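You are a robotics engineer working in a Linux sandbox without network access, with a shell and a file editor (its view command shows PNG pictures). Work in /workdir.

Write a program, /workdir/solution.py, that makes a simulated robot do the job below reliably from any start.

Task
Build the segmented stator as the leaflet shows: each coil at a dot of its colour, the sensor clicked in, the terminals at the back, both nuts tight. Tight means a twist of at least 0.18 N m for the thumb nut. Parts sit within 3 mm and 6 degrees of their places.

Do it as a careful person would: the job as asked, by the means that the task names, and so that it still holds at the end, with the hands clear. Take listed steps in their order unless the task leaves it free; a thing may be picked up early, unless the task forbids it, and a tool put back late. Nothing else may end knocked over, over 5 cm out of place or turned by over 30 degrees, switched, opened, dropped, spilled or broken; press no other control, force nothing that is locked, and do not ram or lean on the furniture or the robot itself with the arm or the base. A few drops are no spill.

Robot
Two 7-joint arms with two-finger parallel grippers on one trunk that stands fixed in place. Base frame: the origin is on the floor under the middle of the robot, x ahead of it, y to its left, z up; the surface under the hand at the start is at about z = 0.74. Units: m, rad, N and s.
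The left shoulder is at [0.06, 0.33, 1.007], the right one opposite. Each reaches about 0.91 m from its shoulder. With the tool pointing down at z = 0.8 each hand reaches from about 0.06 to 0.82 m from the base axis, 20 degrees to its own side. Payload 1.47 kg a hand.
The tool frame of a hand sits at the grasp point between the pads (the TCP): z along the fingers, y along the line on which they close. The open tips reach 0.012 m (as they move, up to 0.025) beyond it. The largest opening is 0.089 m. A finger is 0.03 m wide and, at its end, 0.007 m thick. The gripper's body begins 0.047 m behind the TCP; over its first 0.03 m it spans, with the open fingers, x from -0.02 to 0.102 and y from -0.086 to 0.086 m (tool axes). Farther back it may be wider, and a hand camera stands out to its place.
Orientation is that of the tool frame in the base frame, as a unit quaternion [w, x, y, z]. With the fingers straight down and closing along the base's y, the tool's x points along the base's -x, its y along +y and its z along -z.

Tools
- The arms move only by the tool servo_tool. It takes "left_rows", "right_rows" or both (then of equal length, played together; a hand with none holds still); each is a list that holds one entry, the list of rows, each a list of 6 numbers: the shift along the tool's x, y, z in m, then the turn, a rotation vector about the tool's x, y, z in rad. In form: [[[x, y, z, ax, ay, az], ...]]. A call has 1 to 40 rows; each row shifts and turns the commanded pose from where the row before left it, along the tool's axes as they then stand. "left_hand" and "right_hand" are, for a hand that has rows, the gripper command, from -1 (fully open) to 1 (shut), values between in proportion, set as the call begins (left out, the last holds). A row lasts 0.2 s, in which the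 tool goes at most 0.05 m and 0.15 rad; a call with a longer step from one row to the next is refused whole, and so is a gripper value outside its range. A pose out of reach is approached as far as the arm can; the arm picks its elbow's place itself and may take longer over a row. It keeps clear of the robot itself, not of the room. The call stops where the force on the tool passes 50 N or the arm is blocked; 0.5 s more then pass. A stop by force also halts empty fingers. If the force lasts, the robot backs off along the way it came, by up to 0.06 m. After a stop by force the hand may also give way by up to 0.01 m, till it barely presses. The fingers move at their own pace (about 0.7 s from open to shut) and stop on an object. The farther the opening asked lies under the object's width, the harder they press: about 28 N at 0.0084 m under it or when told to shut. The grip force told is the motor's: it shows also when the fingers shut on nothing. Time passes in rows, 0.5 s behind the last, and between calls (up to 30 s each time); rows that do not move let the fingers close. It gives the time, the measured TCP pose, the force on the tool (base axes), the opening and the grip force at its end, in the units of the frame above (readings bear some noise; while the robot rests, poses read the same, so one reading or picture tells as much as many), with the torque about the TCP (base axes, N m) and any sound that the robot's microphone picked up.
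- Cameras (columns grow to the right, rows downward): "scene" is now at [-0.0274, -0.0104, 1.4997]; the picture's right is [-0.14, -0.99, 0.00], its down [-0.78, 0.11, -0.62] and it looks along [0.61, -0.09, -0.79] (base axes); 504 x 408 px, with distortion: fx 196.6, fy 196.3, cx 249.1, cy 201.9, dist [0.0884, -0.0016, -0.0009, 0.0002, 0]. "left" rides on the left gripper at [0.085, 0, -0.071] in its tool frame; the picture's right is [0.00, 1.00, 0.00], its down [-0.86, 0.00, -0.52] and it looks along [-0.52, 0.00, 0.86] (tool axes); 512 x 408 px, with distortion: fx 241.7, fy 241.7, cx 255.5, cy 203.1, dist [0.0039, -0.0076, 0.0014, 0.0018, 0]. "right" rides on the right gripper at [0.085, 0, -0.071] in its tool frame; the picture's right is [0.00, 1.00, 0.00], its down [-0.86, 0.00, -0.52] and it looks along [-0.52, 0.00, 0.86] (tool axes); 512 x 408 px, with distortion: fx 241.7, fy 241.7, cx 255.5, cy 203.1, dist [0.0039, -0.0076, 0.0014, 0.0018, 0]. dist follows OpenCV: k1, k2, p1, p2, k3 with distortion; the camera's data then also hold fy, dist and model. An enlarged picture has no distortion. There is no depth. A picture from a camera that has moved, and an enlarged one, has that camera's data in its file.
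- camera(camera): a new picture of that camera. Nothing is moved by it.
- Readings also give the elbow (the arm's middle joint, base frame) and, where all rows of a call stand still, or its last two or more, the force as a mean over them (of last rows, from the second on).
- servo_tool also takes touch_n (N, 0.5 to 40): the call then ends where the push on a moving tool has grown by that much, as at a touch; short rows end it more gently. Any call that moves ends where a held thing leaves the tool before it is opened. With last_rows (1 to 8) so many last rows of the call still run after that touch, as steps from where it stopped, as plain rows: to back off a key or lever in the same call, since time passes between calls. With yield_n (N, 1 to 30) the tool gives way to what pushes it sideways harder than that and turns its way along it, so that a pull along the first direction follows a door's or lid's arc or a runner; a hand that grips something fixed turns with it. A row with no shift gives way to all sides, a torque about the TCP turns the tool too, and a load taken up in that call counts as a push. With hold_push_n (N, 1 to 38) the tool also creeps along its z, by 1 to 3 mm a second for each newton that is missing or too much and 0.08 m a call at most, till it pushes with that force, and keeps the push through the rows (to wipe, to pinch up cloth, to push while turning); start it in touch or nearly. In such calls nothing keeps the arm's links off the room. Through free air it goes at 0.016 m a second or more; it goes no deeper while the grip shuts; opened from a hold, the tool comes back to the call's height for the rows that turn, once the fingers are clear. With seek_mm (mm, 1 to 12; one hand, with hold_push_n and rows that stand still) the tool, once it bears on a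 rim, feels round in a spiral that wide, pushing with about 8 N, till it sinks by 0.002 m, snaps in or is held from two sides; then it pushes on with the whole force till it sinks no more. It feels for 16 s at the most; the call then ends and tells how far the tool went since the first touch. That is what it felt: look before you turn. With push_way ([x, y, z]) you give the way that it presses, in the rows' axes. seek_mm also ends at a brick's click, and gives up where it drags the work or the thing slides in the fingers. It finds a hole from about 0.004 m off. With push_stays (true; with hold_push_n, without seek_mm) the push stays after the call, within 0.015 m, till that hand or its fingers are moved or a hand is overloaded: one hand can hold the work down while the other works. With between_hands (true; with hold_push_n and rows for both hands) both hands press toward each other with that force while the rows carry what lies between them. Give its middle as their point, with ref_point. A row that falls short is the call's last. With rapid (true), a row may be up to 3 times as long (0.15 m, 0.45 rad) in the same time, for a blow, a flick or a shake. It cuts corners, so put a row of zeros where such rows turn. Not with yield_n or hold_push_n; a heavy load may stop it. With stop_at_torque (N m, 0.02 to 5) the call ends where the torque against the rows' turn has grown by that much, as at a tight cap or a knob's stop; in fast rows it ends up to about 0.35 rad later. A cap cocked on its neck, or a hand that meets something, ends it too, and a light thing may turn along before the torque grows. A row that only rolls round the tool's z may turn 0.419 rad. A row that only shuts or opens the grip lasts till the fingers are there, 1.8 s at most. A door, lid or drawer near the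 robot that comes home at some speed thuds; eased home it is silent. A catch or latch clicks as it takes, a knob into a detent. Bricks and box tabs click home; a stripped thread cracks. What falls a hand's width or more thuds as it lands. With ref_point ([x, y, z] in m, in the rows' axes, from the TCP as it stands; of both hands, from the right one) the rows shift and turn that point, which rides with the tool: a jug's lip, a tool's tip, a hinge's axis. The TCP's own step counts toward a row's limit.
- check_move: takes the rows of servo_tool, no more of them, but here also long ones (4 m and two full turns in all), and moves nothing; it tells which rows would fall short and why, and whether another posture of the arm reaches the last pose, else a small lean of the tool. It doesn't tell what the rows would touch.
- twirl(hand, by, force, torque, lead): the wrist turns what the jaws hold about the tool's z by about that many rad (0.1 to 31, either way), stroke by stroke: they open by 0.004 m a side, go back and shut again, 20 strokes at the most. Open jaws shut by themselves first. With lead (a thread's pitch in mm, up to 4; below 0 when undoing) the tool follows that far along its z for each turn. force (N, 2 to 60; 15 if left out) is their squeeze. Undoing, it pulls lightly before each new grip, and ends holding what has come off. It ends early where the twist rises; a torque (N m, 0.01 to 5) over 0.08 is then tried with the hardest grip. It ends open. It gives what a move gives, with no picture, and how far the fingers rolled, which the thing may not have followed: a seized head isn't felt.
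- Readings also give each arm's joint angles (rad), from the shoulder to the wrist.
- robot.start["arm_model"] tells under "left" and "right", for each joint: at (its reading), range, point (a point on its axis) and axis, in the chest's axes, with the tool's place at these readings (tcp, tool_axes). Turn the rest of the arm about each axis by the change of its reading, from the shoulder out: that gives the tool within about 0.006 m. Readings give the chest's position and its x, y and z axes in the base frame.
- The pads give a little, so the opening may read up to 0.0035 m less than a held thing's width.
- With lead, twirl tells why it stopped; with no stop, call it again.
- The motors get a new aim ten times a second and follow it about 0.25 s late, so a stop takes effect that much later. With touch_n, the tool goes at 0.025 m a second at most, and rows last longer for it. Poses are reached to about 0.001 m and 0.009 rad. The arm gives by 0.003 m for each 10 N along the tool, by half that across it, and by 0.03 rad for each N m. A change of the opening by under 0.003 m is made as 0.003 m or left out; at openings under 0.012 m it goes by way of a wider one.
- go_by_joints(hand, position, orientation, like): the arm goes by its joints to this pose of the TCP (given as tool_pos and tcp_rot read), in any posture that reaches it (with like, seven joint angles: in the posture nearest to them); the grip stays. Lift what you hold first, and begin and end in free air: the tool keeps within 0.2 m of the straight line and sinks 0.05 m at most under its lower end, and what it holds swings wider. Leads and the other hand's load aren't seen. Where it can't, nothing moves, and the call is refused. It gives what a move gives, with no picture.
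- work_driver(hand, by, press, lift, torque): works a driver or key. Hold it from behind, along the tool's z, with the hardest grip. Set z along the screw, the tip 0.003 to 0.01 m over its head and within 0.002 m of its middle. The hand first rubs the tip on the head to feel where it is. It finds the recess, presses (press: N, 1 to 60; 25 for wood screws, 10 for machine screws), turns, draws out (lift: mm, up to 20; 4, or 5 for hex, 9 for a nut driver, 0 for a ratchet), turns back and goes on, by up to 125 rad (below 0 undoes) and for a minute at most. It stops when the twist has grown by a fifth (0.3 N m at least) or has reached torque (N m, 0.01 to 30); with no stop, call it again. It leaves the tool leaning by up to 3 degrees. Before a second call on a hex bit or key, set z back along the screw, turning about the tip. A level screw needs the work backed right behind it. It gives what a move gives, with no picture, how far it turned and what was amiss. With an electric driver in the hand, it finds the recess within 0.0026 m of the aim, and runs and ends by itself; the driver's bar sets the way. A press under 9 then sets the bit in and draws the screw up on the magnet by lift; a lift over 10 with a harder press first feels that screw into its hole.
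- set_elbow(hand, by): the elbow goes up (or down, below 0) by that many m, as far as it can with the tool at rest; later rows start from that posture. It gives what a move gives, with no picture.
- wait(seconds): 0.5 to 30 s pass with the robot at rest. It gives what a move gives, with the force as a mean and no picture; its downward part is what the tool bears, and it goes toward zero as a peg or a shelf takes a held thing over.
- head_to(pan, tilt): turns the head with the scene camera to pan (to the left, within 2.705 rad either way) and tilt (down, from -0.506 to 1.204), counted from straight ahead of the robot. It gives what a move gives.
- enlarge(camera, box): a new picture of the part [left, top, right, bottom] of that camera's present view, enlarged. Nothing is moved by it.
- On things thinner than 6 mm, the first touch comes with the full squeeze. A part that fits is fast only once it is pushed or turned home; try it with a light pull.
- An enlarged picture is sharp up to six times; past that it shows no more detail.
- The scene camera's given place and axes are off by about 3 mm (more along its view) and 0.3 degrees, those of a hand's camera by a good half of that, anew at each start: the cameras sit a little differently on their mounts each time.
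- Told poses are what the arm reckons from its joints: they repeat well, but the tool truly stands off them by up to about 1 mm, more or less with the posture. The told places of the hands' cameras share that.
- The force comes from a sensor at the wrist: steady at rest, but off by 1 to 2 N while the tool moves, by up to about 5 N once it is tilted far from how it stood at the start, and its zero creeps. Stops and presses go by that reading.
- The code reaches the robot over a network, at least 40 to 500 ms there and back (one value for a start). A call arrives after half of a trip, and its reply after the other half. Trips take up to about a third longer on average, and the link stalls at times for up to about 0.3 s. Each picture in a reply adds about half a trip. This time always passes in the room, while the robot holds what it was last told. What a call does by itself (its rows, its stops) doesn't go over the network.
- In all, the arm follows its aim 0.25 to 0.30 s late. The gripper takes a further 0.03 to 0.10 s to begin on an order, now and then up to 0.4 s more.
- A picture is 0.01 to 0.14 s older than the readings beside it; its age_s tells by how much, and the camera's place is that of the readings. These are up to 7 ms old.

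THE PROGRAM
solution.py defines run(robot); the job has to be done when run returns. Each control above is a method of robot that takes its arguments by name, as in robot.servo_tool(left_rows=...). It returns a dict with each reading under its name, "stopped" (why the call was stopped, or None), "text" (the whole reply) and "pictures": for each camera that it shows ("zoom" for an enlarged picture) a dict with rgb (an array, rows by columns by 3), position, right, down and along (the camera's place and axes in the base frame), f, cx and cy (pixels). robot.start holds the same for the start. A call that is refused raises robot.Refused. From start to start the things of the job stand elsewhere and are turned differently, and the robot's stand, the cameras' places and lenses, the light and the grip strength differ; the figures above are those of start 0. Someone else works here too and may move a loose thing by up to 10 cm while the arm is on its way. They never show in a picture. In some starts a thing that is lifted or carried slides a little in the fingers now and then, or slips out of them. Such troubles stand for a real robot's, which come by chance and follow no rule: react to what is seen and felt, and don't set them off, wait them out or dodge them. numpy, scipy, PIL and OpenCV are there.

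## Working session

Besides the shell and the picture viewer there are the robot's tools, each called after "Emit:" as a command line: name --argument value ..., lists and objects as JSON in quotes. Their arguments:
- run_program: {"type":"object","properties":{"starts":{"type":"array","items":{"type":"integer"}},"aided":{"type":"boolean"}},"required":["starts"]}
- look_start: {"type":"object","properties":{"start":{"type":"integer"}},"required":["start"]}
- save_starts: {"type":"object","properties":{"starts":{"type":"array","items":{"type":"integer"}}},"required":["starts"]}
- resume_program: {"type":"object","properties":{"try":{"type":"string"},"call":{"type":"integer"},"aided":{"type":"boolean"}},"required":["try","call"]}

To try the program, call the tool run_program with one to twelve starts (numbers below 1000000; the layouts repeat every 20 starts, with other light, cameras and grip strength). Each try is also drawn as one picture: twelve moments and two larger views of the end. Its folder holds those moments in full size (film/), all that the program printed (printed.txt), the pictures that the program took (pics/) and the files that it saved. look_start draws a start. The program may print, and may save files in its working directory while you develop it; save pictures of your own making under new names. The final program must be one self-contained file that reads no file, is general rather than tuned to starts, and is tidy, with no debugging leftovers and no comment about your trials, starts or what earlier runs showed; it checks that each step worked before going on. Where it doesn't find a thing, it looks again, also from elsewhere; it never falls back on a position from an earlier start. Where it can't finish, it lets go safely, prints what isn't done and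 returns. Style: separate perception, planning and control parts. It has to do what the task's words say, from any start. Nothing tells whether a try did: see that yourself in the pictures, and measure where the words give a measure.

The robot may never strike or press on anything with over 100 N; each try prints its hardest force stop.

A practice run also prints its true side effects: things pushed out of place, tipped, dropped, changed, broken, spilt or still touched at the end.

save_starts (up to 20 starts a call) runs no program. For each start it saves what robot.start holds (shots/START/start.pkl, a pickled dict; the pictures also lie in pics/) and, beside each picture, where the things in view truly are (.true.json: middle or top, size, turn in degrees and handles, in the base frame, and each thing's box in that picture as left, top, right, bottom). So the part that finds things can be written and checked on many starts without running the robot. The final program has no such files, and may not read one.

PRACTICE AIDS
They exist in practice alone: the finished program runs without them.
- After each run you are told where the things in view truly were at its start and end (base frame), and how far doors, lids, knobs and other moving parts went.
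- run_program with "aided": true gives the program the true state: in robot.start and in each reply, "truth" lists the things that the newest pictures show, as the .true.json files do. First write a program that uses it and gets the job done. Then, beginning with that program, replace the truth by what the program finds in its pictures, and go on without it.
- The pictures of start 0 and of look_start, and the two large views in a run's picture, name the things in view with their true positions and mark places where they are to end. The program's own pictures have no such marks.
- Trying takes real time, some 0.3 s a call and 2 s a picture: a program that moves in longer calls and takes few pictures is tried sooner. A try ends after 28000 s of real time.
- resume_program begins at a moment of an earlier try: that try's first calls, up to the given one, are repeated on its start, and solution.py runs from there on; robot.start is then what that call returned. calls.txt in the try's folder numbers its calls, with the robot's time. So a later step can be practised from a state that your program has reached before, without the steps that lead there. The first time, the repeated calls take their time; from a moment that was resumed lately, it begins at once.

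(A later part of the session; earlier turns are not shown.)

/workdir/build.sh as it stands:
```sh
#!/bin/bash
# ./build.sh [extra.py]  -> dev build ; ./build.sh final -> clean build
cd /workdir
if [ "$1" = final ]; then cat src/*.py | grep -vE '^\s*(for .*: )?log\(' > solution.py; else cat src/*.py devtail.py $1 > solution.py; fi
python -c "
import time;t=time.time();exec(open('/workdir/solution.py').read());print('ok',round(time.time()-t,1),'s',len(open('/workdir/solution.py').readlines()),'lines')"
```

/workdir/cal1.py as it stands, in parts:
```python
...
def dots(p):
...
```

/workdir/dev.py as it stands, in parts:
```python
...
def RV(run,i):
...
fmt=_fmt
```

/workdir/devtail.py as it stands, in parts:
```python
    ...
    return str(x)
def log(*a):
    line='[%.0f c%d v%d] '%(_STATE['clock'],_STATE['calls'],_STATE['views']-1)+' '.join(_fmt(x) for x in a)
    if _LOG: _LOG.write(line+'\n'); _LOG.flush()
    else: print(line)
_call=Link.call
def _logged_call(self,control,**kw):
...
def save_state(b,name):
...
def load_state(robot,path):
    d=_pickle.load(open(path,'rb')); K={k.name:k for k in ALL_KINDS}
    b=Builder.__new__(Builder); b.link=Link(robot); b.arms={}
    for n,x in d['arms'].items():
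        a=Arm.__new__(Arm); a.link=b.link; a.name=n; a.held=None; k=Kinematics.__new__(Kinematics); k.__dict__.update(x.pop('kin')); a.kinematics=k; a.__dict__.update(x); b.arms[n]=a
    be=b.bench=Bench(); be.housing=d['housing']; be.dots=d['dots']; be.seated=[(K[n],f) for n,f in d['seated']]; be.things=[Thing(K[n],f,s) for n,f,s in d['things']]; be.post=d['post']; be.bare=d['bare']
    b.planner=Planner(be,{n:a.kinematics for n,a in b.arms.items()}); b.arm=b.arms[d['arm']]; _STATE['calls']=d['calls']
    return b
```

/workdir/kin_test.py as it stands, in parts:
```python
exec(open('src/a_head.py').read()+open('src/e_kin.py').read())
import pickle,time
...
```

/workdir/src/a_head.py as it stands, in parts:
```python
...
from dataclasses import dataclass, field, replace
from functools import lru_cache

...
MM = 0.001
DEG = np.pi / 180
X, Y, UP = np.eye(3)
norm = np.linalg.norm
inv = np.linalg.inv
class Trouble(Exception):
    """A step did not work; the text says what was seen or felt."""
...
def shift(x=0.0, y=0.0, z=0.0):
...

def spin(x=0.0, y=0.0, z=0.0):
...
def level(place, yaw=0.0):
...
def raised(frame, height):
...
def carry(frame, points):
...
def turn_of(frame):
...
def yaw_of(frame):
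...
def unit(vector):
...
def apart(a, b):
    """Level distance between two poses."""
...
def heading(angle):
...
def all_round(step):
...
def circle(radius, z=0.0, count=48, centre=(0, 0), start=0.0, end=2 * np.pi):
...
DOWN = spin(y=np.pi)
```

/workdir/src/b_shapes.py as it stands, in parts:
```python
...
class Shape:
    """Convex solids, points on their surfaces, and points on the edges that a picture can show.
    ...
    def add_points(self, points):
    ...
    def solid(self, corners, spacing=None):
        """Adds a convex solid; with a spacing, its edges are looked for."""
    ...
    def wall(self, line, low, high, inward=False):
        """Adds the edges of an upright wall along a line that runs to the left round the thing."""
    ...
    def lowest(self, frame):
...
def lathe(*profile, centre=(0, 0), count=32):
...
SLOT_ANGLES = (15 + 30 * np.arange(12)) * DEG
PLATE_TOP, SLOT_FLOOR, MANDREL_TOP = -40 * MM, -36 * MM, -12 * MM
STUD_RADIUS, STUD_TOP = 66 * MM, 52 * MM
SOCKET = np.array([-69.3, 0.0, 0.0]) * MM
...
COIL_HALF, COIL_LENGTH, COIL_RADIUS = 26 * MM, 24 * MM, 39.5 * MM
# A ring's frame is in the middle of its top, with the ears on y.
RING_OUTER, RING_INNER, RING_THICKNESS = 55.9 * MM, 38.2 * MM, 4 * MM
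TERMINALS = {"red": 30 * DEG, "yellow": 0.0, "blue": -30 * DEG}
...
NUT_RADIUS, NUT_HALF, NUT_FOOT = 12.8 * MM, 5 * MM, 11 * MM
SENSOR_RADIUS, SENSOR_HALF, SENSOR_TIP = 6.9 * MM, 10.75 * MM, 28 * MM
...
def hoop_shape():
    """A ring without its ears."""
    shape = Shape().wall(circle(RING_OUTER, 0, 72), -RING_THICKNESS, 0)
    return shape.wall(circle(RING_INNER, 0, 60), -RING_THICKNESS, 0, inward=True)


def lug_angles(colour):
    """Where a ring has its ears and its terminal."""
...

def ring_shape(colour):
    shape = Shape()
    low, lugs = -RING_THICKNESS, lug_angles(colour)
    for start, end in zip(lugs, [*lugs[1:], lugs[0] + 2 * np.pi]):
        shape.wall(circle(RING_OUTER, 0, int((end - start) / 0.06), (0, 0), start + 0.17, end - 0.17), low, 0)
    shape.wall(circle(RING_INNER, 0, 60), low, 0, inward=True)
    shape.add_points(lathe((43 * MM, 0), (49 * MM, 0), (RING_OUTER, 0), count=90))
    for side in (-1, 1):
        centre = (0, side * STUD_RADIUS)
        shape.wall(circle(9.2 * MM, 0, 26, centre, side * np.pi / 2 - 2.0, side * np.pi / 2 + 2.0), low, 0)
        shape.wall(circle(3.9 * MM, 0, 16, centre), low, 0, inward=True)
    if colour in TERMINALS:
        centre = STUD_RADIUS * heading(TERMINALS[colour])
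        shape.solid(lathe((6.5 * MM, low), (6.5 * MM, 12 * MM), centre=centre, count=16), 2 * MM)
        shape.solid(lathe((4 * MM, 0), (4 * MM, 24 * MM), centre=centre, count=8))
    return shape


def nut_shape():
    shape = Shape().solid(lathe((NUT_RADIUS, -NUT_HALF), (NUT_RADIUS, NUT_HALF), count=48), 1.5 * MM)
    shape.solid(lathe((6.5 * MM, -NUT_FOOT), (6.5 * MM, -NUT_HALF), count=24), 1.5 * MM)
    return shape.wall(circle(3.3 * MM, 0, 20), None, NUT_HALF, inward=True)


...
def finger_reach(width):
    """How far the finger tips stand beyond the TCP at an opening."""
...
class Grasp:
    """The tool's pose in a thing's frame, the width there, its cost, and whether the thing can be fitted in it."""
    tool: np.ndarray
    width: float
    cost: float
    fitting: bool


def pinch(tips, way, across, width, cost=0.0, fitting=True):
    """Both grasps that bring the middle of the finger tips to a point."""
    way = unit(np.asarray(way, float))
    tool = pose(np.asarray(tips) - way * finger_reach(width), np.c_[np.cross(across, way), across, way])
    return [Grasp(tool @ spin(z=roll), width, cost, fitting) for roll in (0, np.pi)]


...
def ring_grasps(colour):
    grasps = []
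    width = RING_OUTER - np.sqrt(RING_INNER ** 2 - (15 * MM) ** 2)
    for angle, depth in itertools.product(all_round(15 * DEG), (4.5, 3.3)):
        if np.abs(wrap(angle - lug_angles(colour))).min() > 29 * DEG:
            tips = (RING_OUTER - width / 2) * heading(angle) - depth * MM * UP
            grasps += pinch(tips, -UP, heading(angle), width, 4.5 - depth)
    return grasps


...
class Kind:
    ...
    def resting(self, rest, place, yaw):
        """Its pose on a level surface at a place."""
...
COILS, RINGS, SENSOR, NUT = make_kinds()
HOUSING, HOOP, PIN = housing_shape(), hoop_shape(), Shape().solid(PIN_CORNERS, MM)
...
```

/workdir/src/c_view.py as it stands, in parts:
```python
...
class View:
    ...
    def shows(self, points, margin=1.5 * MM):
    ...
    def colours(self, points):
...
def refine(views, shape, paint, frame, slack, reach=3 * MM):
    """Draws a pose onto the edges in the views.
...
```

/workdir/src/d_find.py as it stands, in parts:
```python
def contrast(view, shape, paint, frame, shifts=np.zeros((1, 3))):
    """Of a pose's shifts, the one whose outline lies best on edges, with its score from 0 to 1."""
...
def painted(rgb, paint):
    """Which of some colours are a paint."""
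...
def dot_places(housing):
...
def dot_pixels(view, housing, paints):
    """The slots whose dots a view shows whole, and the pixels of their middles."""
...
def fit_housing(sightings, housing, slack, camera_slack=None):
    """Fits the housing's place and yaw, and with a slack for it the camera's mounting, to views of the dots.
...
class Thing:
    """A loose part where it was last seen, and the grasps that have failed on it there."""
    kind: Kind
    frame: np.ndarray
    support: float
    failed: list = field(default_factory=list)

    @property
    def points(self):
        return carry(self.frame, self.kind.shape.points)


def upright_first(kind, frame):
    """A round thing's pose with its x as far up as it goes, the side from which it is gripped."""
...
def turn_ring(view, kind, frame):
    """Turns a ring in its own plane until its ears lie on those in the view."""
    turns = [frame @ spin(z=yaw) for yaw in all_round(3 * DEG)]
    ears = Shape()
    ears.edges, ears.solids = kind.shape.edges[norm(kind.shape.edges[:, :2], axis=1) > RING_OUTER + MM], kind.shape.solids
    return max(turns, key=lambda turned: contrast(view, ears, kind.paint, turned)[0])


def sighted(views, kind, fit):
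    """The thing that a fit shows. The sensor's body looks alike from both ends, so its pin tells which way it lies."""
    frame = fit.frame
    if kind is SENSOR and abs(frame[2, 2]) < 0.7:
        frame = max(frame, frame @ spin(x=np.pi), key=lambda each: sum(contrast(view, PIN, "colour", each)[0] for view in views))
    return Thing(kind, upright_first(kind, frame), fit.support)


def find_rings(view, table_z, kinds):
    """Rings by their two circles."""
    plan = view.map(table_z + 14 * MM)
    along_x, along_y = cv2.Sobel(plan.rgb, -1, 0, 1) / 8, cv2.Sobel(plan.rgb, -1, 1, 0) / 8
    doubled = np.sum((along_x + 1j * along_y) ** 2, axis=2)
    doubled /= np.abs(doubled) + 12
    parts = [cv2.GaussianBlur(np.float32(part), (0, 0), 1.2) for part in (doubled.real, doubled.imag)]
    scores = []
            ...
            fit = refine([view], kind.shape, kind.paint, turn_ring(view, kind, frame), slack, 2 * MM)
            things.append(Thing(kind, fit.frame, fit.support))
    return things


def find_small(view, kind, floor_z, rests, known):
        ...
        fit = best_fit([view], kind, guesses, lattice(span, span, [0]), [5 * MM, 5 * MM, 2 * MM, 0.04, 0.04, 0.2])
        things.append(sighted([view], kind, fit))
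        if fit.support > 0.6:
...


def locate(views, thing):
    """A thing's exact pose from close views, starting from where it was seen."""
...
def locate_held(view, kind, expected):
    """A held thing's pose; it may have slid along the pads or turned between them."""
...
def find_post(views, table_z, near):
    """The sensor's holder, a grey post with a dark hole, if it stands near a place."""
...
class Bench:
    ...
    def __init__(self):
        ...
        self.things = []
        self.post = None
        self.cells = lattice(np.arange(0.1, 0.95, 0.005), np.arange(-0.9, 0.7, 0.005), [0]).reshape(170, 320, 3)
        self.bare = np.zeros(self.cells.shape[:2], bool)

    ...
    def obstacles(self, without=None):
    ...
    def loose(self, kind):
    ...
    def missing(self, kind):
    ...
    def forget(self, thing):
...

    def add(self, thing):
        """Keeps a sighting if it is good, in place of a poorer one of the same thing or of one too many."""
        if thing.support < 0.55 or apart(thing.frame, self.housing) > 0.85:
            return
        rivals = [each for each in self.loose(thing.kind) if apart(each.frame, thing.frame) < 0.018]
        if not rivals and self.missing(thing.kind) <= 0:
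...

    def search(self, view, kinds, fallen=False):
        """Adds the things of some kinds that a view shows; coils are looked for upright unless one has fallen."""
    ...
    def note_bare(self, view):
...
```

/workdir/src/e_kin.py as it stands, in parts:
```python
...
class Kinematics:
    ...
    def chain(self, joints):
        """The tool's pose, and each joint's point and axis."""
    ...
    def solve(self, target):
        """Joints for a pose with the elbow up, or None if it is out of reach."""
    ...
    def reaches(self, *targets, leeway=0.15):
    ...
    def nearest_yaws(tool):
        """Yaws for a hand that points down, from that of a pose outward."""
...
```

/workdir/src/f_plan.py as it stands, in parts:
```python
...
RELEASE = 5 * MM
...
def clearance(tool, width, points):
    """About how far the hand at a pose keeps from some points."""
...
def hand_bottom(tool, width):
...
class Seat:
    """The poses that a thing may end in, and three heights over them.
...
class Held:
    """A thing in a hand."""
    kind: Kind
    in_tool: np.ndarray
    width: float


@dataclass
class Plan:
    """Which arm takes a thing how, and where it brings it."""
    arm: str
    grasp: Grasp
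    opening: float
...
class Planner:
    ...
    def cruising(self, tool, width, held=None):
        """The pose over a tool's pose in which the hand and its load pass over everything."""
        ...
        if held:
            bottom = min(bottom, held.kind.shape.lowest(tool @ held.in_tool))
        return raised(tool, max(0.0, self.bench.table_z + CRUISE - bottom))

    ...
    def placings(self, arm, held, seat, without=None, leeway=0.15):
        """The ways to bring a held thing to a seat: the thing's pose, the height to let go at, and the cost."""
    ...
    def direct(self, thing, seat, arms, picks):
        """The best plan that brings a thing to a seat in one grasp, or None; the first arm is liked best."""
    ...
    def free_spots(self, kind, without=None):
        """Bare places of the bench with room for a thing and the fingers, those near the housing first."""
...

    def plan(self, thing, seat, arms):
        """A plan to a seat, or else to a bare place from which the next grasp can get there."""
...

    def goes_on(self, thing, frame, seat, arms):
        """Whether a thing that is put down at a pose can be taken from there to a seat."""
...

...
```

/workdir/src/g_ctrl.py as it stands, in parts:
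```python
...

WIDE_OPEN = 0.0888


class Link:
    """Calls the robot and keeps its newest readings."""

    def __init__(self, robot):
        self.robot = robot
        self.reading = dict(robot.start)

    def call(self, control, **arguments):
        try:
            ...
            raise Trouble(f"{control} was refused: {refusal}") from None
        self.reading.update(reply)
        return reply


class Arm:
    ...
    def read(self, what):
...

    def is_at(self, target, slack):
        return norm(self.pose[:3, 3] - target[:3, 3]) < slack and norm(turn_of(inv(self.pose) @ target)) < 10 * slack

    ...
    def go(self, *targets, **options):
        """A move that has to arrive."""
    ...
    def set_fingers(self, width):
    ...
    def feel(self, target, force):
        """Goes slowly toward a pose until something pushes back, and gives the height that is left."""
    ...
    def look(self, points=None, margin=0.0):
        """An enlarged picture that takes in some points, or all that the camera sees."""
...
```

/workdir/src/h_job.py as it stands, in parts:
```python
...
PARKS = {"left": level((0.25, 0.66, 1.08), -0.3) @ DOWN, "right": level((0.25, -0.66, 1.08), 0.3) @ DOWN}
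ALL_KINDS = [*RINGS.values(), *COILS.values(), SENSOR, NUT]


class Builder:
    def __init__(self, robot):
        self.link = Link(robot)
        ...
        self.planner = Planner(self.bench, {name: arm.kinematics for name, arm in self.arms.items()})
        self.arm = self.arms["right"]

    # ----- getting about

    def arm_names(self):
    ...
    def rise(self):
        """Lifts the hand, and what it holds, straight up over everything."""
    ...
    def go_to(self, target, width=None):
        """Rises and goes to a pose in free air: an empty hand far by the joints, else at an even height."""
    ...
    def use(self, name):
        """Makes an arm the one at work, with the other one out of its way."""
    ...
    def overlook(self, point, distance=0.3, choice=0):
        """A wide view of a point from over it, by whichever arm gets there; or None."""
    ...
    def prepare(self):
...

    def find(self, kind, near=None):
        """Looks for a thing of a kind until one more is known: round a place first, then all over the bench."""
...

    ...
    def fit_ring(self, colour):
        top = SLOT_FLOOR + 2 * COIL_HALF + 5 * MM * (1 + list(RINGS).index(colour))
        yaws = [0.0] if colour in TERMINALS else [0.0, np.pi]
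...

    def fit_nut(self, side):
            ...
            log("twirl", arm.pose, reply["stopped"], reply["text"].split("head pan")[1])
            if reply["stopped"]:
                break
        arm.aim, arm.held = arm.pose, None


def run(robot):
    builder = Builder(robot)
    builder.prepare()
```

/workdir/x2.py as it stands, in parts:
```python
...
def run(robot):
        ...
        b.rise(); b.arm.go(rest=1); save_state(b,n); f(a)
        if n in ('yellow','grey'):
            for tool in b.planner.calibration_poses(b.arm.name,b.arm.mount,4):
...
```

View /workdir/my/a.png

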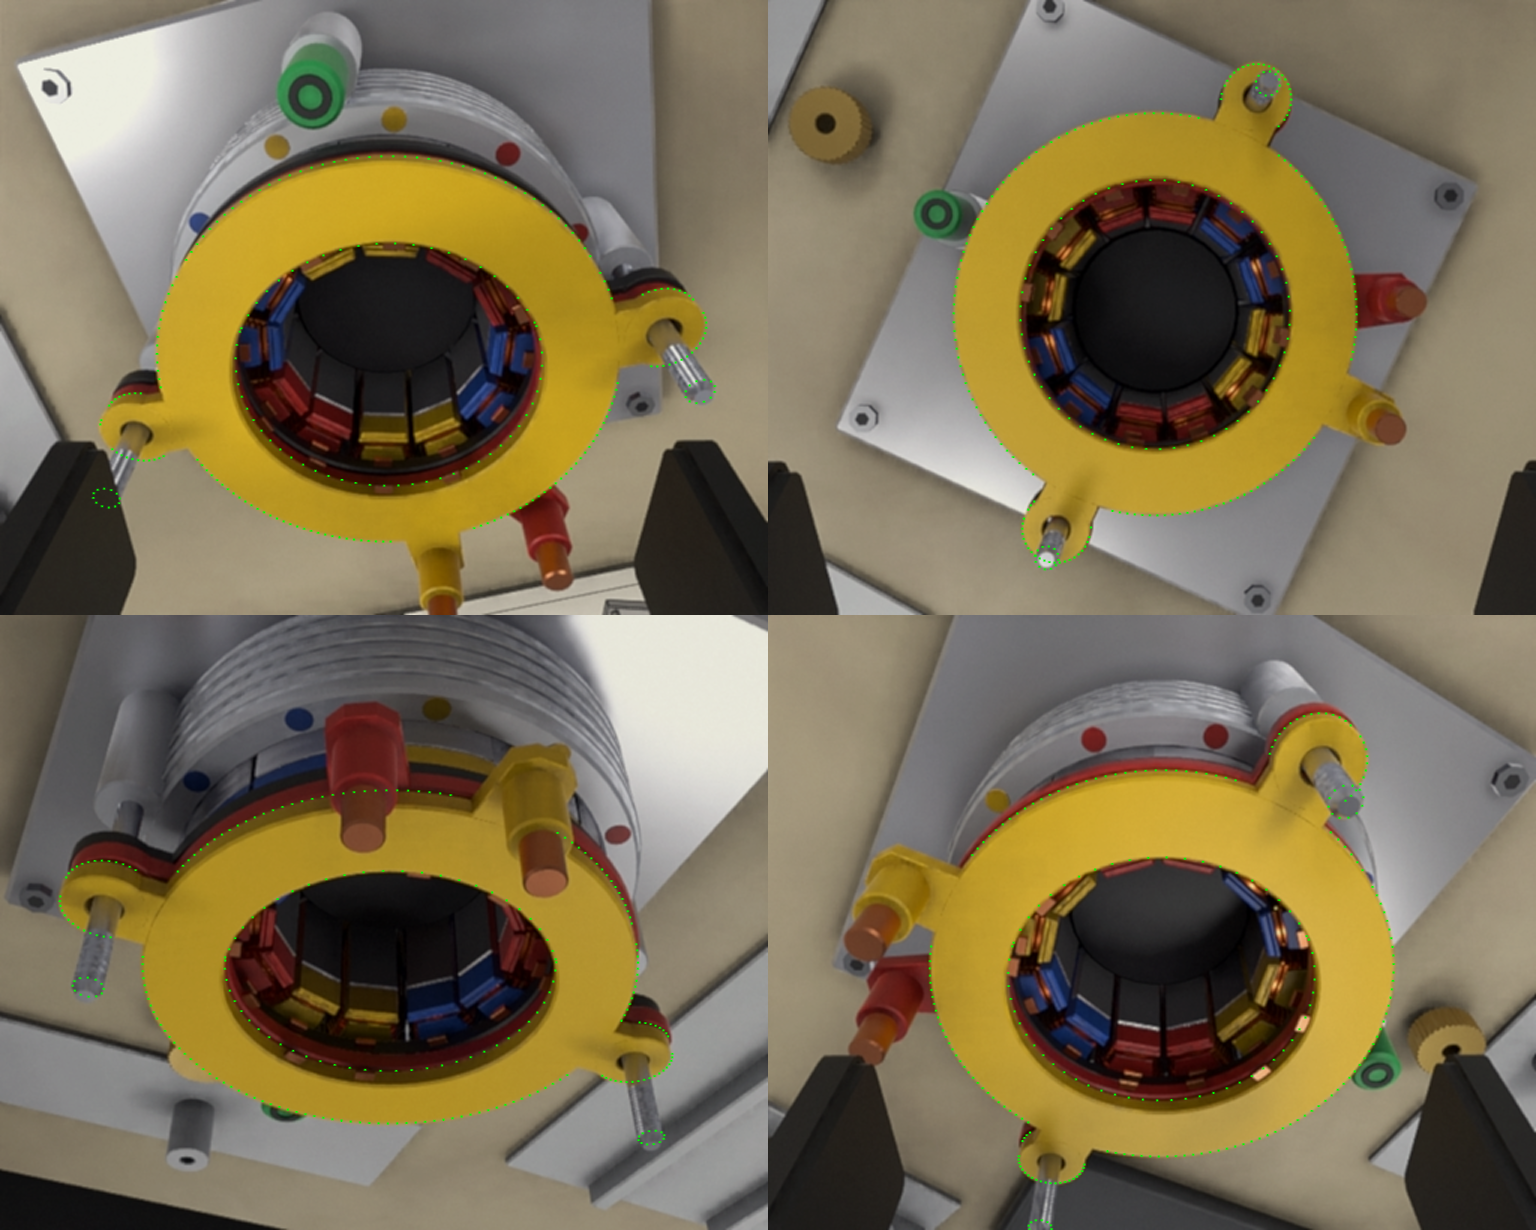

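```bash
cd /workdir && python - <<'E'
p='src/b_shapes.py'; s=open(p).read()
s=s.replace("RING_OUTER, RING_INNER, RING_THICKNESS = 55.9 * MM, 38.2 * MM, 4 * MM","RING_OUTER, RING_INNER, RING_THICKNESS = 55.8 * MM, 38.05 * MM, 5 * MM\nRING_WALL = (-4.8 * MM, -0.6 * MM)")
s=s.replace('''    shape = Shape().wall(circle(RING_OUTER, 0, 72), -RING_THICKNESS, 0)
    return shape.wall(circle(RING_INNER, 0, 60), -RING_THICKNESS, 0, inward=True)''','''    return Shape().wall(circle(RING_OUTER, 0, 72), *RING_WALL).wall(circle(RING_INNER, 0, 60), *RING_WALL, inward=True)''')
a=s.index("def ring_shape"); b=s.index("def nut_shape")
s=s[:a]+'''def ring_shape(colour):
    shape, lugs = Shape().wall(circle(RING_INNER, 0, 60), *RING_WALL, inward=True), lug_angles(colour)
    for start, end in zip(lugs, [*lugs[1:], lugs[0] + 2 * np.pi]):
        shape.wall(circle(RING_OUTER, 0, int((end - start) / 0.06), (0, 0), start + 0.19, end - 0.19), *RING_WALL)
    shape.add_points(lathe((43 * MM, 0), (49 * MM, 0), (RING_OUTER, 0), count=90))
    for side in (-1, 1):
        centre = (0, side * STUD_RADIUS)
        shape.wall(circle(9.35 * MM, 0, 26, centre, side * np.pi / 2 - 2.0, side * np.pi / 2 + 2.0), *RING_WALL)
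        shape.wall(circle(3.9 * MM, 0, 16, centre), *RING_WALL, inward=True)
    if colour in TERMINALS:
        centre = STUD_RADIUS * heading(TERMINALS[colour])
        shape.solid(lathe((7.2 * MM, RING_WALL[0]), (7.2 * MM, RING_WALL[1]), centre=centre, count=16))
        shape.solid(lathe((5.3 * MM, 0), (5.3 * MM, 13 * MM), centre=centre, count=16))
        shape.solid(lathe((3.5 * MM, 0), (3.5 * MM, 24 * MM), centre=centre, count=8))
    return shape


'''+s[b:]
s=s.replace("(4.5, 3.3)):","(5.0, 4.2)):").replace("width, 4.5 - depth)","width, 5.0 - depth)")
open(p,'w').write(s)

p='src/d_find.py'; s=open(p).read()
a=s.index("def sighted"); b=s.index("def find_rings")
s=s[:a]+'''def terminal_seen(views, kind, frame):
    """How much of a ring's paint the views show where its terminal belongs, from 0 to 1."""
    points = carry(frame, lathe((4.5 * MM, 0), (3 * MM, 5 * MM), centre=STUD_RADIUS * heading(TERMINALS[kind.paint]), count=10))
    shown = np.concatenate([painted(view.colours(points[None]), kind.paint)[0][view.shows(points)] for view in views])
    return shown.mean() if len(shown) > 8 else 0.3


def sighted(views, kind, fit):
    """The thing that a fit shows. The sensor's pin and a ring's terminal tell which way round they lie."""
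    frame = fit.frame
    if kind is SENSOR and abs(frame[2, 2]) < 0.7:
        frame = max(frame, frame @ spin(x=np.pi), key=lambda each: sum(contrast(view, PIN, "colour", each)[0] for view in views))
    if kind in RINGS.values() and kind.paint in TERMINALS:
        frame = max(frame, frame @ spin(z=np.pi), key=lambda each: terminal_seen(views, kind, each))
    return Thing(kind, upright_first(kind, frame), fit.support)


'''+s[b:]
s=s.replace("things.append(Thing(kind, fit.frame, fit.support))","things.append(sighted([view], kind, fit))")
s=s.replace("ears.edges, ears.solids = kind.shape.edges[norm(kind.shape.edges[:, :2], axis=1) > RING_OUTER + MM], kind.shape.solids","ears.edges = kind.shape.edges[norm(kind.shape.edges[:, :2], axis=1) > RING_OUTER + MM]")
s=s.replace("turns = [frame @ spin(z=yaw) for yaw in all_round(3 * DEG)]","turns = [frame @ spin(z=yaw) for yaw in np.arange(0, 180, 3) * DEG]")
open(p,'w').write(s)
p='src/h_job.py'; s=open(p).read()
s=s.replace("5 * MM * (1 + list","RING_THICKNESS * (1 + list")
open(p,'w').write(s)
E
cat > t6.py <<'E'
from dev import *
for run,ids,c in (('018_start9',(7,8),'blue'),('018_start9',(0,1),'yellow'),('015_start9',(6,7),'red')):
    vs=[RV(run,i) for i in ids]
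    for t in find_rings(vs[1],0.74,[RINGS[c]]):
        f=locate(vs,t); print(c,fmt(f.frame),round(f.support,2),terminal_seen(vs,t.kind,f.frame),terminal_seen(vs,t.kind,f.frame@spin(z=np.pi)))
E
python t6.py; sed -i "s/^FROM=.*/FROM=('018_start9','blue')/; s/('yellow','grey')/('grey','nut1')/" x2.py; ./build.sh x2.py
```

```text
blue <[584.3, -574.1, 754.1] y-150.3 t7.1> 0.87 0.7 0.0
yellow <[604.4, -388.9, 753.2] y-179.7 t9.3> 0.88 0.8 0.0
red <[341.8, -539.9, 754.0] y-179.1 t6.9> 0.82 1.0 0.0
ok 0.5 s 1736 lines
```

Emit:
resume_program --try "018_start9" --call 385

```text
start 9: the program crashed; ended at 654 s after 8 calls; force stops 0; side effects: sg rest is still touched; picture: runs/019_start9/film.png
truly, at the start (base frame, m): red coil segment middle [0.322, 0.236, 0.77], turned 1.0 degrees; red coil segment middle [0.324, 0.178, 0.77], turned 4.0 degrees; yellow coil segment middle [0.378, 0.237, 0.77], turned -2.0 degrees; yellow coil segment middle [0.38, 0.179, 0.77], turned 1.0 degrees; blue coil segment middle [0.434, 0.239, 0.77], turned -5.0 degrees; blue coil segment middle [0.436, 0.181, 0.77], turned -2.0 degrees; red coil segment middle [0.325, 0.12, 0.77], turned 7.0 degrees; red coil segment middle [0.326, 0.062, 0.77], turned 10.0 degrees; yellow coil segment middle [0.381, 0.121, 0.77], turned 4.0 degrees; yellow coil segment middle [0.382, 0.063, 0.77], turned 7.0 degrees; blue coil segment middle [0.437, 0.123, 0.77], turned 1.0 degrees; blue coil segment middle [0.438, 0.065, 0.77], turned 4.0 degrees; black bus ring middle [0.387, -0.318, 0.756], turned -95.0 degrees; red bus ring middle [0.338, -0.543, 0.766], turned 91.0 degrees; yellow bus ring middle [0.597, -0.39, 0.764], turned 90.0 degrees; blue bus ring middle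 [0.581, -0.578, 0.764], turned 120.0 degrees
truly, at the end (base frame, m): red coil segment middle [0.523, -0.138, 0.778], turned -44.0 degrees; yellow coil segment middle [0.533, -0.12, 0.778], turned -15.0 degrees; red coil segment middle [0.484, -0.071, 0.778], turned 106.0 degrees; yellow coil segment middle [0.534, -0.099, 0.778], turned 15.0 degrees; blue coil segment middle [0.505, -0.071, 0.778], turned 75.0 degrees; blue coil segment middle [0.524, -0.082, 0.778], turned 44.0 degrees; black bus ring middle [0.494, -0.11, 0.806], turned -90.0 degrees; red bus ring middle [0.5, -0.11, 0.823], turned -90.0 degrees; yellow bus ring middle [0.596, -0.383, 0.764], turned 98.0 degrees; blue bus ring middle [0.581, -0.578, 0.764], turned 120.0 degrees; clamp ring middle [0.564, 0.135, 0.757], turned -103.0 degrees; thumb nut middle [0.266, -0.009, 0.748], turned 173.0 degrees; thumb nut middle [0.365, -0.1, 0.748], turned 40.0 degrees; green temperature sensor middle [0.426, -0.11, 0.79], turned 180.0 degrees; ring rest middle [0.465, -0.415, 0.747], turned -95.0 degrees; copper wire reel middle [0.85, -0.52, 0.78], turned -8.0 degrees
Traceback (most recent call last):
  File "solution.py", line 1731, in run
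    b.rise(); b.arm.go(rest=1); save_state(b,n); f(a)
                                                 ~^^^
  File "solution.py", line 1659, in fit_ring
    self.install(RINGS[colour], self.seat(shift(z=top), yaws, entry=STUD_TOP - top + RING_THICKNESS))
    ~~~~~~~~~~~~^^^^^^^^^^^^^^^^^^^^^^^^^^^^^^^^^^^^^^^^^^^^^^^^^^^^^^^^^^^^^^^^^^^^^^^^^^^^^^^^^^^^^
  File "solution.py", line 1614, in install
    target = self.pick(kind, seat())
  File "solution.py", line 1554, in pick
    self.grip(thing, plan)
    ~~~~~~~~~^^^^^^^^^^^^^
  File "solution.py", line 1525, in grip
    raise Trouble(f"the fingers met something {left / MM:.0f} mm over their place at the {kind.name}")
<run_path>.Trouble: the fingers met something 4 mm over their place at the blue ring
```

```bash
cd /workdir && cat runs/019_start9/log.txt | cut -c1-200; cp -r src /tmp/src_v2; python - <<'E'
p='src/h_job.py'; s=open(p).read()
a=s.index("    def find(self, kind, near=None):")
s=s[:a]+'''    def find(self, kind):
        """Looks for a thing of a kind until one more is known: round where one was lost, then all over the bench."""
        bench = self.bench
        known, near = len(bench.loose(kind)), self.lost_at
        points = [] if near is None else [(near + (x, y, 0)) for x, y in ((0, 0), (0, 0), (0, 0.13), (0, -0.13), (-0.1, 0), (0.1, 0))]
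        points += [carry(bench.housing, (x, y, 0)) for y in (0.3, 0.05, -0.2, -0.45) for x in (-0.2, 0.02)]
        for choice, point in enumerate(points):
            view = self.overlook(np.r_[point[:2], bench.table_z], 0.27, choice % 3)
            if view:
                bench.note_bare(view)
                bench.search(view, [kind], fallen=True)
            if len(bench.loose(kind)) > known:
                log("found", kind.name, bench.things[-1].frame, bench.things[-1].support)
                return
        if not known:
            raise Trouble(f"no {kind.name} was found")

    # ----- taking a thing and putting it down

    def choose(self, things, seat):
        for thing in things:
            plan = self.planner.plan(thing, seat, self.arm_names())
            if plan:
                return thing, plan
        raise Trouble(f"no hand has room to take the {things[0].kind.name}")

    def inspect(self, thing, plan):
        """Looks at a thing from beside and from over its grasp, to know exactly how it lies."""
        arm, bench = self.arm, self.bench
        over = self.planner.cruising(thing.frame @ plan.grasp.tool, plan.opening)
        inward = unit((arm.kinematics.shoulder - over[:3, 3]) * (1, 1, 0))
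        asides = [shift(*(0.07 * carry(spin(z=turn), inward) + 0.01 * UP)) @ over for turn in (0, 1.6, -1.6, 3.1)]
        views = []
        for tool in [tool for tool in asides if arm.kinematics.reaches(tool)][:1] + [over]:
            self.go_to(tool, plan.opening if tool is over else None)
            views.append(arm.look(thing.points, 0.02))
        fit = locate(views, thing)
        log("seen", thing.kind.name, fit.frame, fit.support, (fit.frame[:3, 3] - thing.frame[:3, 3]) / MM)
        if fit.support < 0.5:
            bench.refute(thing)
            self.lost_at = thing.frame[:3, 3]
            raise Trouble(f"the {thing.kind.name} is no longer where it was seen")
        thing.frame, thing.support = sighted(views, thing.kind, fit).frame, fit.support
        if thing.kind.round:
            post = find_post(views, bench.table_z, thing.frame[:3, 3])
            log("post", post)
            bench.post = bench.post if post is None else post

    def grip(self, thing, plan):
        arm, kind, grasp = self.arm, thing.kind, plan.grasp
        tool = thing.frame @ grasp.tool
        self.go_to(self.planner.cruising(tool, plan.opening), plan.opening)
        arm.go(raised(tool, max(0.015, self.bench.table_z + 0.066 - hand_bottom(tool, plan.opening))))
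        left = arm.feel(tool, 4)
        thing.failed.append(tool[:3, 3])
        if left > grasp.spare:
            raise Trouble(f"the fingers met something {left / MM:.0f} mm over their place at the {kind.name}")
        arm.set_fingers(0)
        log("grip", kind.name, arm.name, grasp.cost, plan.cost, "left", left / MM, "width", arm.width / MM, arm.read("wrist_force"), arm.read("joint angles"))
        if not -4.5 * MM < arm.width - grasp.width < 2.5 * MM:
            width = arm.width
            arm.set_fingers(plan.opening)
            raise Trouble(f"the fingers closed to {width / MM:.0f} mm at the {kind.name}")
        in_tool = inv(arm.pose) @ thing.frame
        in_tool[1, 3] = inv(grasp.tool)[1, 3]
        arm.held = Held(kind, in_tool, grasp.width)
        self.bench.forget(thing)
        arm.go(raised(arm.aim, 8 * MM), self.planner.cruising(arm.aim, arm.width, arm.held))

    def pick(self, kind, seat):
        """Takes a loose thing of a kind, and gives the seat that it can be brought to in this grasp."""
        if self.bench.missing(kind) > 0:
            self.find(kind)
        things = sorted(self.bench.loose(kind), key=lambda thing: len(thing.failed) // 3 + apart(thing.frame, self.bench.housing))
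        thing, plan = self.choose(things, seat())
        for _ in self.arms:
            self.use(plan.arm)
            self.inspect(thing, plan)
            plan = self.choose([thing], seat())[1]
            if plan.arm == self.arm.name:
                break
        self.use(plan.arm)
        self.grip(thing, plan)
        return seat() if plan.seat.final else plan.seat

    def placing(self, seat):
        """The best pose for the held thing in a seat, and the height over it to let go at."""
        arm = self.arm
        roll = arm.read("joint angles")[6]
        ways = [(cost + 0.2 * abs(arm.kinematics.solve(frame @ inv(arm.held.in_tool))[6] - roll), height, frame)
                for frame, height, cost in self.planner.placings(arm.name, arm.held, seat, leeway=0.03)]
        if not ways:
            raise Trouble(f"the {arm.held.kind.name} can't be put in place as it is held")
        _, height, frame = min(ways, key=lambda way: way[0])
        return frame, height

    def sight(self, final):
        """Measures how the thing sits in the hand, and gives the shift of the housing as seen from here."""
        arm, bench, held = self.arm, self.bench, self.arm.held
        points = carry(arm.pose @ held.in_tool, held.kind.shape.points)
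        view = arm.look(np.vstack([points, dot_places(bench.housing)]) if final else points, 0.008)
        fit = locate_held(view, held.kind, view.tool @ held.in_tool)
        log("held", fit.support, ((inv(view.tool) @ fit.frame)[:3, 3] - held.in_tool[:3, 3]) / MM, turn_of(inv(view.tool) @ fit.frame @ inv(held.in_tool)) / DEG, arm.width / MM, arm.read("joint angles"))
        if fit.support > 0.35:
            held.in_tool = inv(view.tool) @ fit.frame
        elif final:
            raise Trouble(f"the {held.kind.name} is not seen between the fingers")
        pixels = dot_pixels(view, bench.housing, bench.dots) if final else {}
        if len(pixels) < 3:
            return np.eye(4)
        seen, _, misfit = fit_housing([(view, pixels)], bench.housing, [0.6 * MM, 0.6 * MM, 0.3 * MM, 0.004])
        log("dots", len(pixels), (seen - bench.housing)[:3, 3] / MM, (yaw_of(seen) - yaw_of(bench.housing)) / DEG, misfit / MM)
        return seen @ inv(bench.housing) if misfit < 0.5 * MM else np.eye(4)

    def put(self, seat):
        """Lowers the held thing into a seat, a little aside where it catches, and gives its pose there."""
        arm, held = self.arm, self.arm.held
        frame, height = self.placing(seat)
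        seat = replace(seat, frames=[frame])
        self.go_to(self.planner.cruising(frame @ inv(held.in_tool), held.width, held))
        for nudges in NUDGES:
            arm.go(raised(frame @ inv(held.in_tool), seat.entry + 8 * MM + held.sag))
            offset = self.sight(seat.final)
            height = self.placing(seat)[1]
            for nudge in nudges:
                tool = offset @ frame @ shift(*nudge) @ inv(held.in_tool)
                arm.go(raised(tool, seat.entry + 4 * MM))
                left = arm.feel(raised(tool, height or -MM), 5)
                log("put", np.array(nudge) / MM, "height", height / MM, "left", left / MM, arm.read("wrist_force"), (arm.pose - tool)[:2, 3] / MM)
                if left < seat.proud:
                    return frame
        raise Trouble(f"the {held.kind.name} stops {left / MM:.0f} mm short of its place")

    def let_go(self):
        self.arm.set_fingers(self.arm.held.width + RELEASE)
        self.arm.held = None

    def lay_down(self, seat):
        """Puts the held thing on the bench."""
        kind = self.arm.held.kind
        frame = self.put(seat)
        self.let_go()
        self.bench.things.append(Thing(kind, frame, 1.0))

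    def free_the_hand(self):
        """After a trouble: notes where a thing has left the fingers, or puts it on a bare place."""
        arm = self.arm
        if arm.held and not arm.grips:
            self.lost_at, arm.held = carry(arm.pose, arm.held.in_tool[:3, 3]), None
        self.rise()
        if arm.held:
            seat = self.planner.place_aside(arm.name, arm.held)
            if seat is None:
                raise Trouble(f"there is no place to put the {arm.held.kind.name} down")
            self.lay_down(seat)

    def install(self, kind, seat, finish):
        """Brings a thing of a kind to a seat, by way of the bench if need be, and starts afresh after a trouble.

        `seat` gives the seat as the arm at work reckons it, and `finish` lets
        go of the thing there and makes sure of it.
        """
        last = None
        for _ in range(ATTEMPTS):
            try:
                self.free_the_hand()
                target = self.pick(kind, seat)
                if not target.final:
                    self.lay_down(target)
                    continue
                frame = self.put(target)
                self.lost_at = frame[:3, 3]
                finish(frame)
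                self.bench.seated.append((kind, inv(self.bench.housing) @ frame))
                return
            except Trouble as trouble:
                log("TROUBLE", trouble)
                print(f"Trying again: {trouble}.")
                last = trouble
        raise Trouble(f"the {kind.name} could not be fitted ({last})")

    def press(self, point, force):
        """Presses down on a point with the shut fingers, and gives how far over it they ended."""
        arm = self.arm
        points = self.bench.obstacles()
        points = points[points[:, 2] > point[2] + MM]
        tools = [level(point + finger_reach(0) * UP, yaw) @ DOWN for yaw in arm.kinematics.nearest_yaws(arm.aim)]
        tool = max(tools, key=lambda tool: (arm.kinematics.reaches(tool, leeway=0.03), clearance(tool, 0, points) > 2 * MM))
        above = raised(tool, 18 * MM)
        arm.go(raised(arm.aim, max(0, above[2, 3] - arm.aim[2, 3]) + 5 * MM))
        if norm(turn_of(inv(arm.aim) @ tool)) > 0.1:
            self.go_to(self.planner.cruising(tool, 0), 0)
        arm.go(above, width=0, rest=2)
        beyond = force * GIVE
        left = arm.feel(raised(tool, -beyond), force) - beyond
        log("press", left / MM, arm.read("wrist_force"), self.link.heard)
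        return left

    def look_at_seated(self, kind, frame):
        """How a thing that was just let go sits, as seen from over it."""
        self.rise()
        view = self.arm.look(carry(frame, kind.shape.points), 0.01)
        fit = refine([view], kind.shape, kind.paint, frame, [2 * MM] * 3 + [0.03] * 3)
        log("seated", kind.name, fit.support, inv(frame) @ fit.frame)
        return sighted([view], kind, fit)

    def unseat(self, kind, frame, why):
        """Notes a thing that does not sit right as loose, to be taken again."""
        self.bench.things.append(Thing(kind, frame, 0.6))
        raise Trouble(f"the {kind.name} {why}")

    # ----- the leaflet's steps

    def seat(self, in_housing, yaws=(0.0,), **heights):
        return lambda: Seat([self.bench.housing @ in_housing @ spin(z=yaw) for yaw in yaws], **heights)

    def fit_coil(self, slot):
        kind = COILS[self.bench.dots[slot]]

        def finish(frame):
            self.let_go()
            for force in (6, 15):
                left = self.press(carry(frame, COIL_HALF * UP), force)
                if abs(left) < 1.5 * MM:
                    return
                if left < 0:
                    raise Trouble(f"the {kind.name} is not felt in its slot")
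            self.unseat(kind, raised(frame, left), f"stands {left / MM:.0f} mm too high")

        in_housing = spin(z=SLOT_ANGLES[slot]) @ shift(COIL_RADIUS, 0, SLOT_FLOOR + COIL_HALF)
        self.install(kind, self.seat(in_housing, entry=2 * COIL_HALF, drop=11 * MM), finish)

    def fit_sensor(self):
        def finish(frame):
            self.let_go()
            self.link.heard.clear()
            for force in (28, 36):
                left = self.press(carry(frame, SENSOR_HALF * UP), force)
                if left < -3 * MM:
                    raise Trouble("the sensor is not felt in its socket")
                if left < 1.5 * MM and any("snap" in sound or "click" in sound for sound in self.link.heard):
                    return
            if left > 0.7 * MM:
                self.unseat(SENSOR, raised(frame, left), "does not click in")

        in_housing = level(SOCKET + SENSOR_HALF * UP)
        self.install(SENSOR, self.seat(in_housing, all_round(30 * DEG), entry=SENSOR_TIP - SENSOR_HALF, drop=6 * MM, proud=8 * MM), finish)

    def fit_ring(self, colour):
        kind = RINGS[colour]

        def finish(frame):
            self.let_go()
            seen = self.look_at_seated(kind, frame)
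            off = inv(frame) @ seen.frame
            if seen.support < 0.35:
                raise Trouble(f"the {kind.name} is not seen on the studs")
            if norm(off[:3, 3]) > 3 * MM or norm(turn_of(off)) > 3 * DEG:
                self.unseat(kind, seen.frame, "does not lie right on the studs")

        top = SLOT_FLOOR + 2 * COIL_HALF + RING_THICKNESS * (1 + list(RINGS).index(colour))
        yaws = [0.0] if colour in TERMINALS else [0.0, np.pi]
        self.install(kind, self.seat(shift(z=top), yaws, entry=STUD_TOP - top + RING_THICKNESS, drop=3 * MM), finish)

    def fit_nut(self, side):
        def finish(frame):
            arm = self.arm
            points = carry(frame, NUT.shape.points)
            arm.look(points, 0.02)
            for _ in range(6):
                reply = self.link.call("twirl", hand=arm.name, by=31, force=15, torque=0.25, lead=1.0)
                log("twirl", arm.pose, reply["stopped"], reply["text"].split("head pan")[1][20:])
                arm.look(points, 0.02)
                if reply["stopped"]:
                    break
            arm.aim, arm.held = arm.pose, None

        in_housing = shift(0, side * STUD_RADIUS, STUD_TOP + NUT_FOOT - 4 * MM)
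        self.install(NUT, self.seat(in_housing, all_round(30 * DEG), entry=6 * MM, drop=0, proud=10 * MM), finish)

    def steps(self):
        """The leaflet's steps in their order, each with its name."""
        for colour in COILS:
            for slot in [slot for slot, dot in enumerate(self.bench.dots) if dot == colour]:
                yield f"{colour} coil in slot {slot + 1}", partial(self.fit_coil, slot)
        yield "sensor", self.fit_sensor
        for colour in RINGS:
            yield f"{colour} ring", partial(self.fit_ring, colour)
        for name, side in (("left", 1), ("right", -1)):
            yield f"{name} thumb nut", partial(self.fit_nut, side)

    def stand_back(self):
        """Puts down what is still held and takes the hand away."""
        for step in (self.free_the_hand, self.free_the_hand, lambda: self.go_to(PARKS[self.arm.name])):
            try:
                step()
            except Trouble as trouble:
                print(f"While standing back: {trouble}.")


def run(robot):
    builder = Builder(robot)
    to_do = {"the whole stator": None}
    try:
        builder.prepare()
        to_do = dict(builder.steps())
        for name in list(to_do):
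            log("STEP", name, builder)
            to_do[name]()
            del to_do[name]
    except Trouble as trouble:
        print(f"Stopped: {trouble}.")
    builder.stand_back()
    print(f"Not done: {', '.join(to_do)}." if to_do else "The stator is built.")
'''
s=s.replace('''ALL_KINDS = [*RINGS.values(), *COILS.values(), SENSOR, NUT]
''','''ALL_KINDS = [*RINGS.values(), *COILS.values(), SENSOR, NUT]
ATTEMPTS = 12
# Where a thing is tried at its seat; it is sighted anew before each group.
NUDGES = 0.8 * MM * np.array([[(0, 0), (0, 0), (1, 0), (-1, 0)], [(0, 0), (0, 1), (0, -1), (0, 0)], [(1, 1), (-1, -1), (1, -1), (-1, 1)]])
''')
s=s.replace('''        self.arm = self.arms["right"]

''','''        self.arm = self.arms["right"]
        self.lost_at = None

''')
open(p,'w').write(s)

p='src/a_head.py'; s=open(p).read()
s=s.replace("from functools import lru_cache","from functools import lru_cache, partial")
open(p,'w').write(s)

p='src/b_shapes.py'; s=open(p).read()
s=s.replace('''    """The tool's pose in a thing's frame, the width there, its cost, and whether the thing can be fitted in it."""
    tool: np.ndarray
    width: float
    cost: float
    fitting: bool


def pinch(tips, way, across, width, cost=0.0, fitting=True):''','''    """The tool's pose in a thing's frame, the width there and its cost.

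    `fitting` tells whether the thing can be fitted in this grasp, and `spare`
    how far short of their place the fingers may stop and still hold it.
    """
    tool: np.ndarray
    width: float
    cost: float
    fitting: bool
    spare: float


def pinch(tips, way, across, width, cost=0.0, fitting=True, spare=2.8 * MM):''')
s=s.replace("width, cost, fitting) for roll","width, cost, fitting, spare) for roll")
s=s.replace("width, 5.0 - depth)","width, 5.0 - depth, spare=(depth - 3.3) * MM)")
open(p,'w').write(s)

p='src/g_ctrl.py'; s=open(p).read()
s=s.replace('''WIDE_OPEN = 0.0888
''','''WIDE_OPEN = 0.0888
# How far the arm is sent past a touch for each newton of push.
GIVE = 0.85 * MM
''')
s=s.replace('''    """Calls the robot and keeps its newest readings."""''','''    """Calls the robot and keeps its newest readings and the sounds that it hears."""''')
s=s.replace('''        self.reading = dict(robot.start)
''','''        self.reading = dict(robot.start)
        self.heard = []
''')
s=s.replace('''        self.reading.update(reply)
''','''        self.reading.update(reply)
        self.heard += [line for line in reply["text"].splitlines() if line.startswith("heard")]
''')
s=s.replace('''    def is_at(self''','''    @property
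    def grips(self):
        """Whether the thing that the hand took still keeps the fingers apart."""
        return self.width > 0.6 * self.held.width

    def is_at(self''')
s=s.replace('''            if reply["stopped"]:
                self.aim = self.pose
                return reply["stopped"]
        return None
''','''            if reply["stopped"]:
                self.aim = self.pose
            if self.held and not self.grips:
                raise Trouble(f"the {self.held.kind.name} has left the fingers")
            if reply["stopped"]:
                return reply["stopped"]
        return None
''')
open(p,'w').write(s)

p='src/f_plan.py'; s=open(p).read()
s=s.replace('''    in_tool: np.ndarray
    width: float

''','''    in_tool: np.ndarray
    width: float

    @property
    def sag(self):
        """How much lower it may hang if it has turned in the fingers."""
        return 0.12 * norm(carry(self.in_tool, self.kind.shape.points), axis=1).max()

''')
s=s.replace("bottom = min(bottom, held.kind.shape.lowest(tool @ held.in_tool))","bottom = min(bottom, held.kind.shape.lowest(tool @ held.in_tool) - held.sag)")
a=s.index("    def plan(self, thing, seat, arms):"); b=s.index("    def goes_on")
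s=s[:a]+'''    def bare_seats(self, kind, rests, without=None):
        """Seats on the bench for a thing, lying in each of some ways in turn."""
        for rest, spot in itertools.product(rests, self.free_spots(kind, without)):
            yield Seat([upright_first(kind, kind.resting(rest, spot, yaw)) for yaw in all_round(30 * DEG)], proud=6 * MM, final=False)

    def place_aside(self, arm, held):
        """A seat on the bench that a held thing can be brought to, or None."""
        seats = self.bare_seats(held.kind, held.kind.rests)
        return next((seat for seat in seats if any(self.placings(arm, held, seat, leeway=0.05))), None)

    def plan(self, thing, seat, arms):
        """A plan to a seat; or to a bare place from which the next grasp gets there; or at least onto its side."""
        picks = list(self.picks(thing))
        plan = self.direct(thing, seat, arms, picks)
        if plan or not picks:
            return plan
        kind = thing.kind
        between = (replace(bare, frames=[frame for frame in bare.frames if self.goes_on(thing, frame, seat, arms)])
                   for bare in self.bare_seats(kind, kind.rests[:1], thing))
        sideways = self.bare_seats(kind, [rest for rest in kind.rests if abs(rest[2, 2]) < 0.1 and thing.frame[2, 2] < -0.3], thing)
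        plans = (self.direct(thing, bare, arms, picks) for bare in itertools.chain(between, sideways) if bare.frames)
        return next(filter(None, plans), None)

'''+s[b:]
open(p,'w').write(s)

p='src/d_find.py'; s=open(p).read()
s=s.replace('''        self.post = None
        self.cells''','''        self.refuted = []
        self.post = None
        self.cells''')
s=s.replace('''    def add(self, thing):''','''    def refute(self, thing):
        """Drops a sighting that a closer look did not bear out."""
        self.forget(thing)
        self.refuted.append(thing)

    def add(self, thing):''')
s=s.replace('''        if thing.support < 0.55 or apart(thing.frame, self.housing) > 0.85:
            return
''','''        mistaken = sum(each.kind is thing.kind and apart(each.frame, thing.frame) < 0.015 for each in self.refuted)
        if thing.support < 0.55 or mistaken > 2 or apart(thing.frame, self.housing) > 0.85:
            return
''')
open(p,'w').write(s)

p='devtail.py'; s=open(p).read()
s=s.replace('''def log(*a):
''','''def log(*a):
    if a[0]=='STEP':
        if _LOG: save_state(a[2],a[1].replace(' ','_'))
        return
''')
s=s.replace("b.arm=b.arms[d['arm']];","b.arm=b.arms[d['arm']]; b.lost_at=None;")
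open(p,'w').write(s)
E
cat > x1.py <<'E'
def run(robot):
    b=load_state(robot,'/workdir/runs/%s/state_%s.pkl'%FROM); todo=list(b.steps()); todo=todo[[n.replace(' ','_') for n,_ in todo].index(FROM[1]):]
    try:
        for n,f in todo:
            log('STEP',n,b); f()
    except Trouble as t: print('Stopped',t)
    b.stand_back()
FROM=('','')
E
./build.sh
```

```text
[640 c386 v-1] STATE blue
[644 c390 v1] seen blue ring <[584.3, -574.2, 753.8] y29.8 t7.2> 0.8458 [-0.7424, -0.2362, 0.9582]
ok 0.8 s 1881 lines
```

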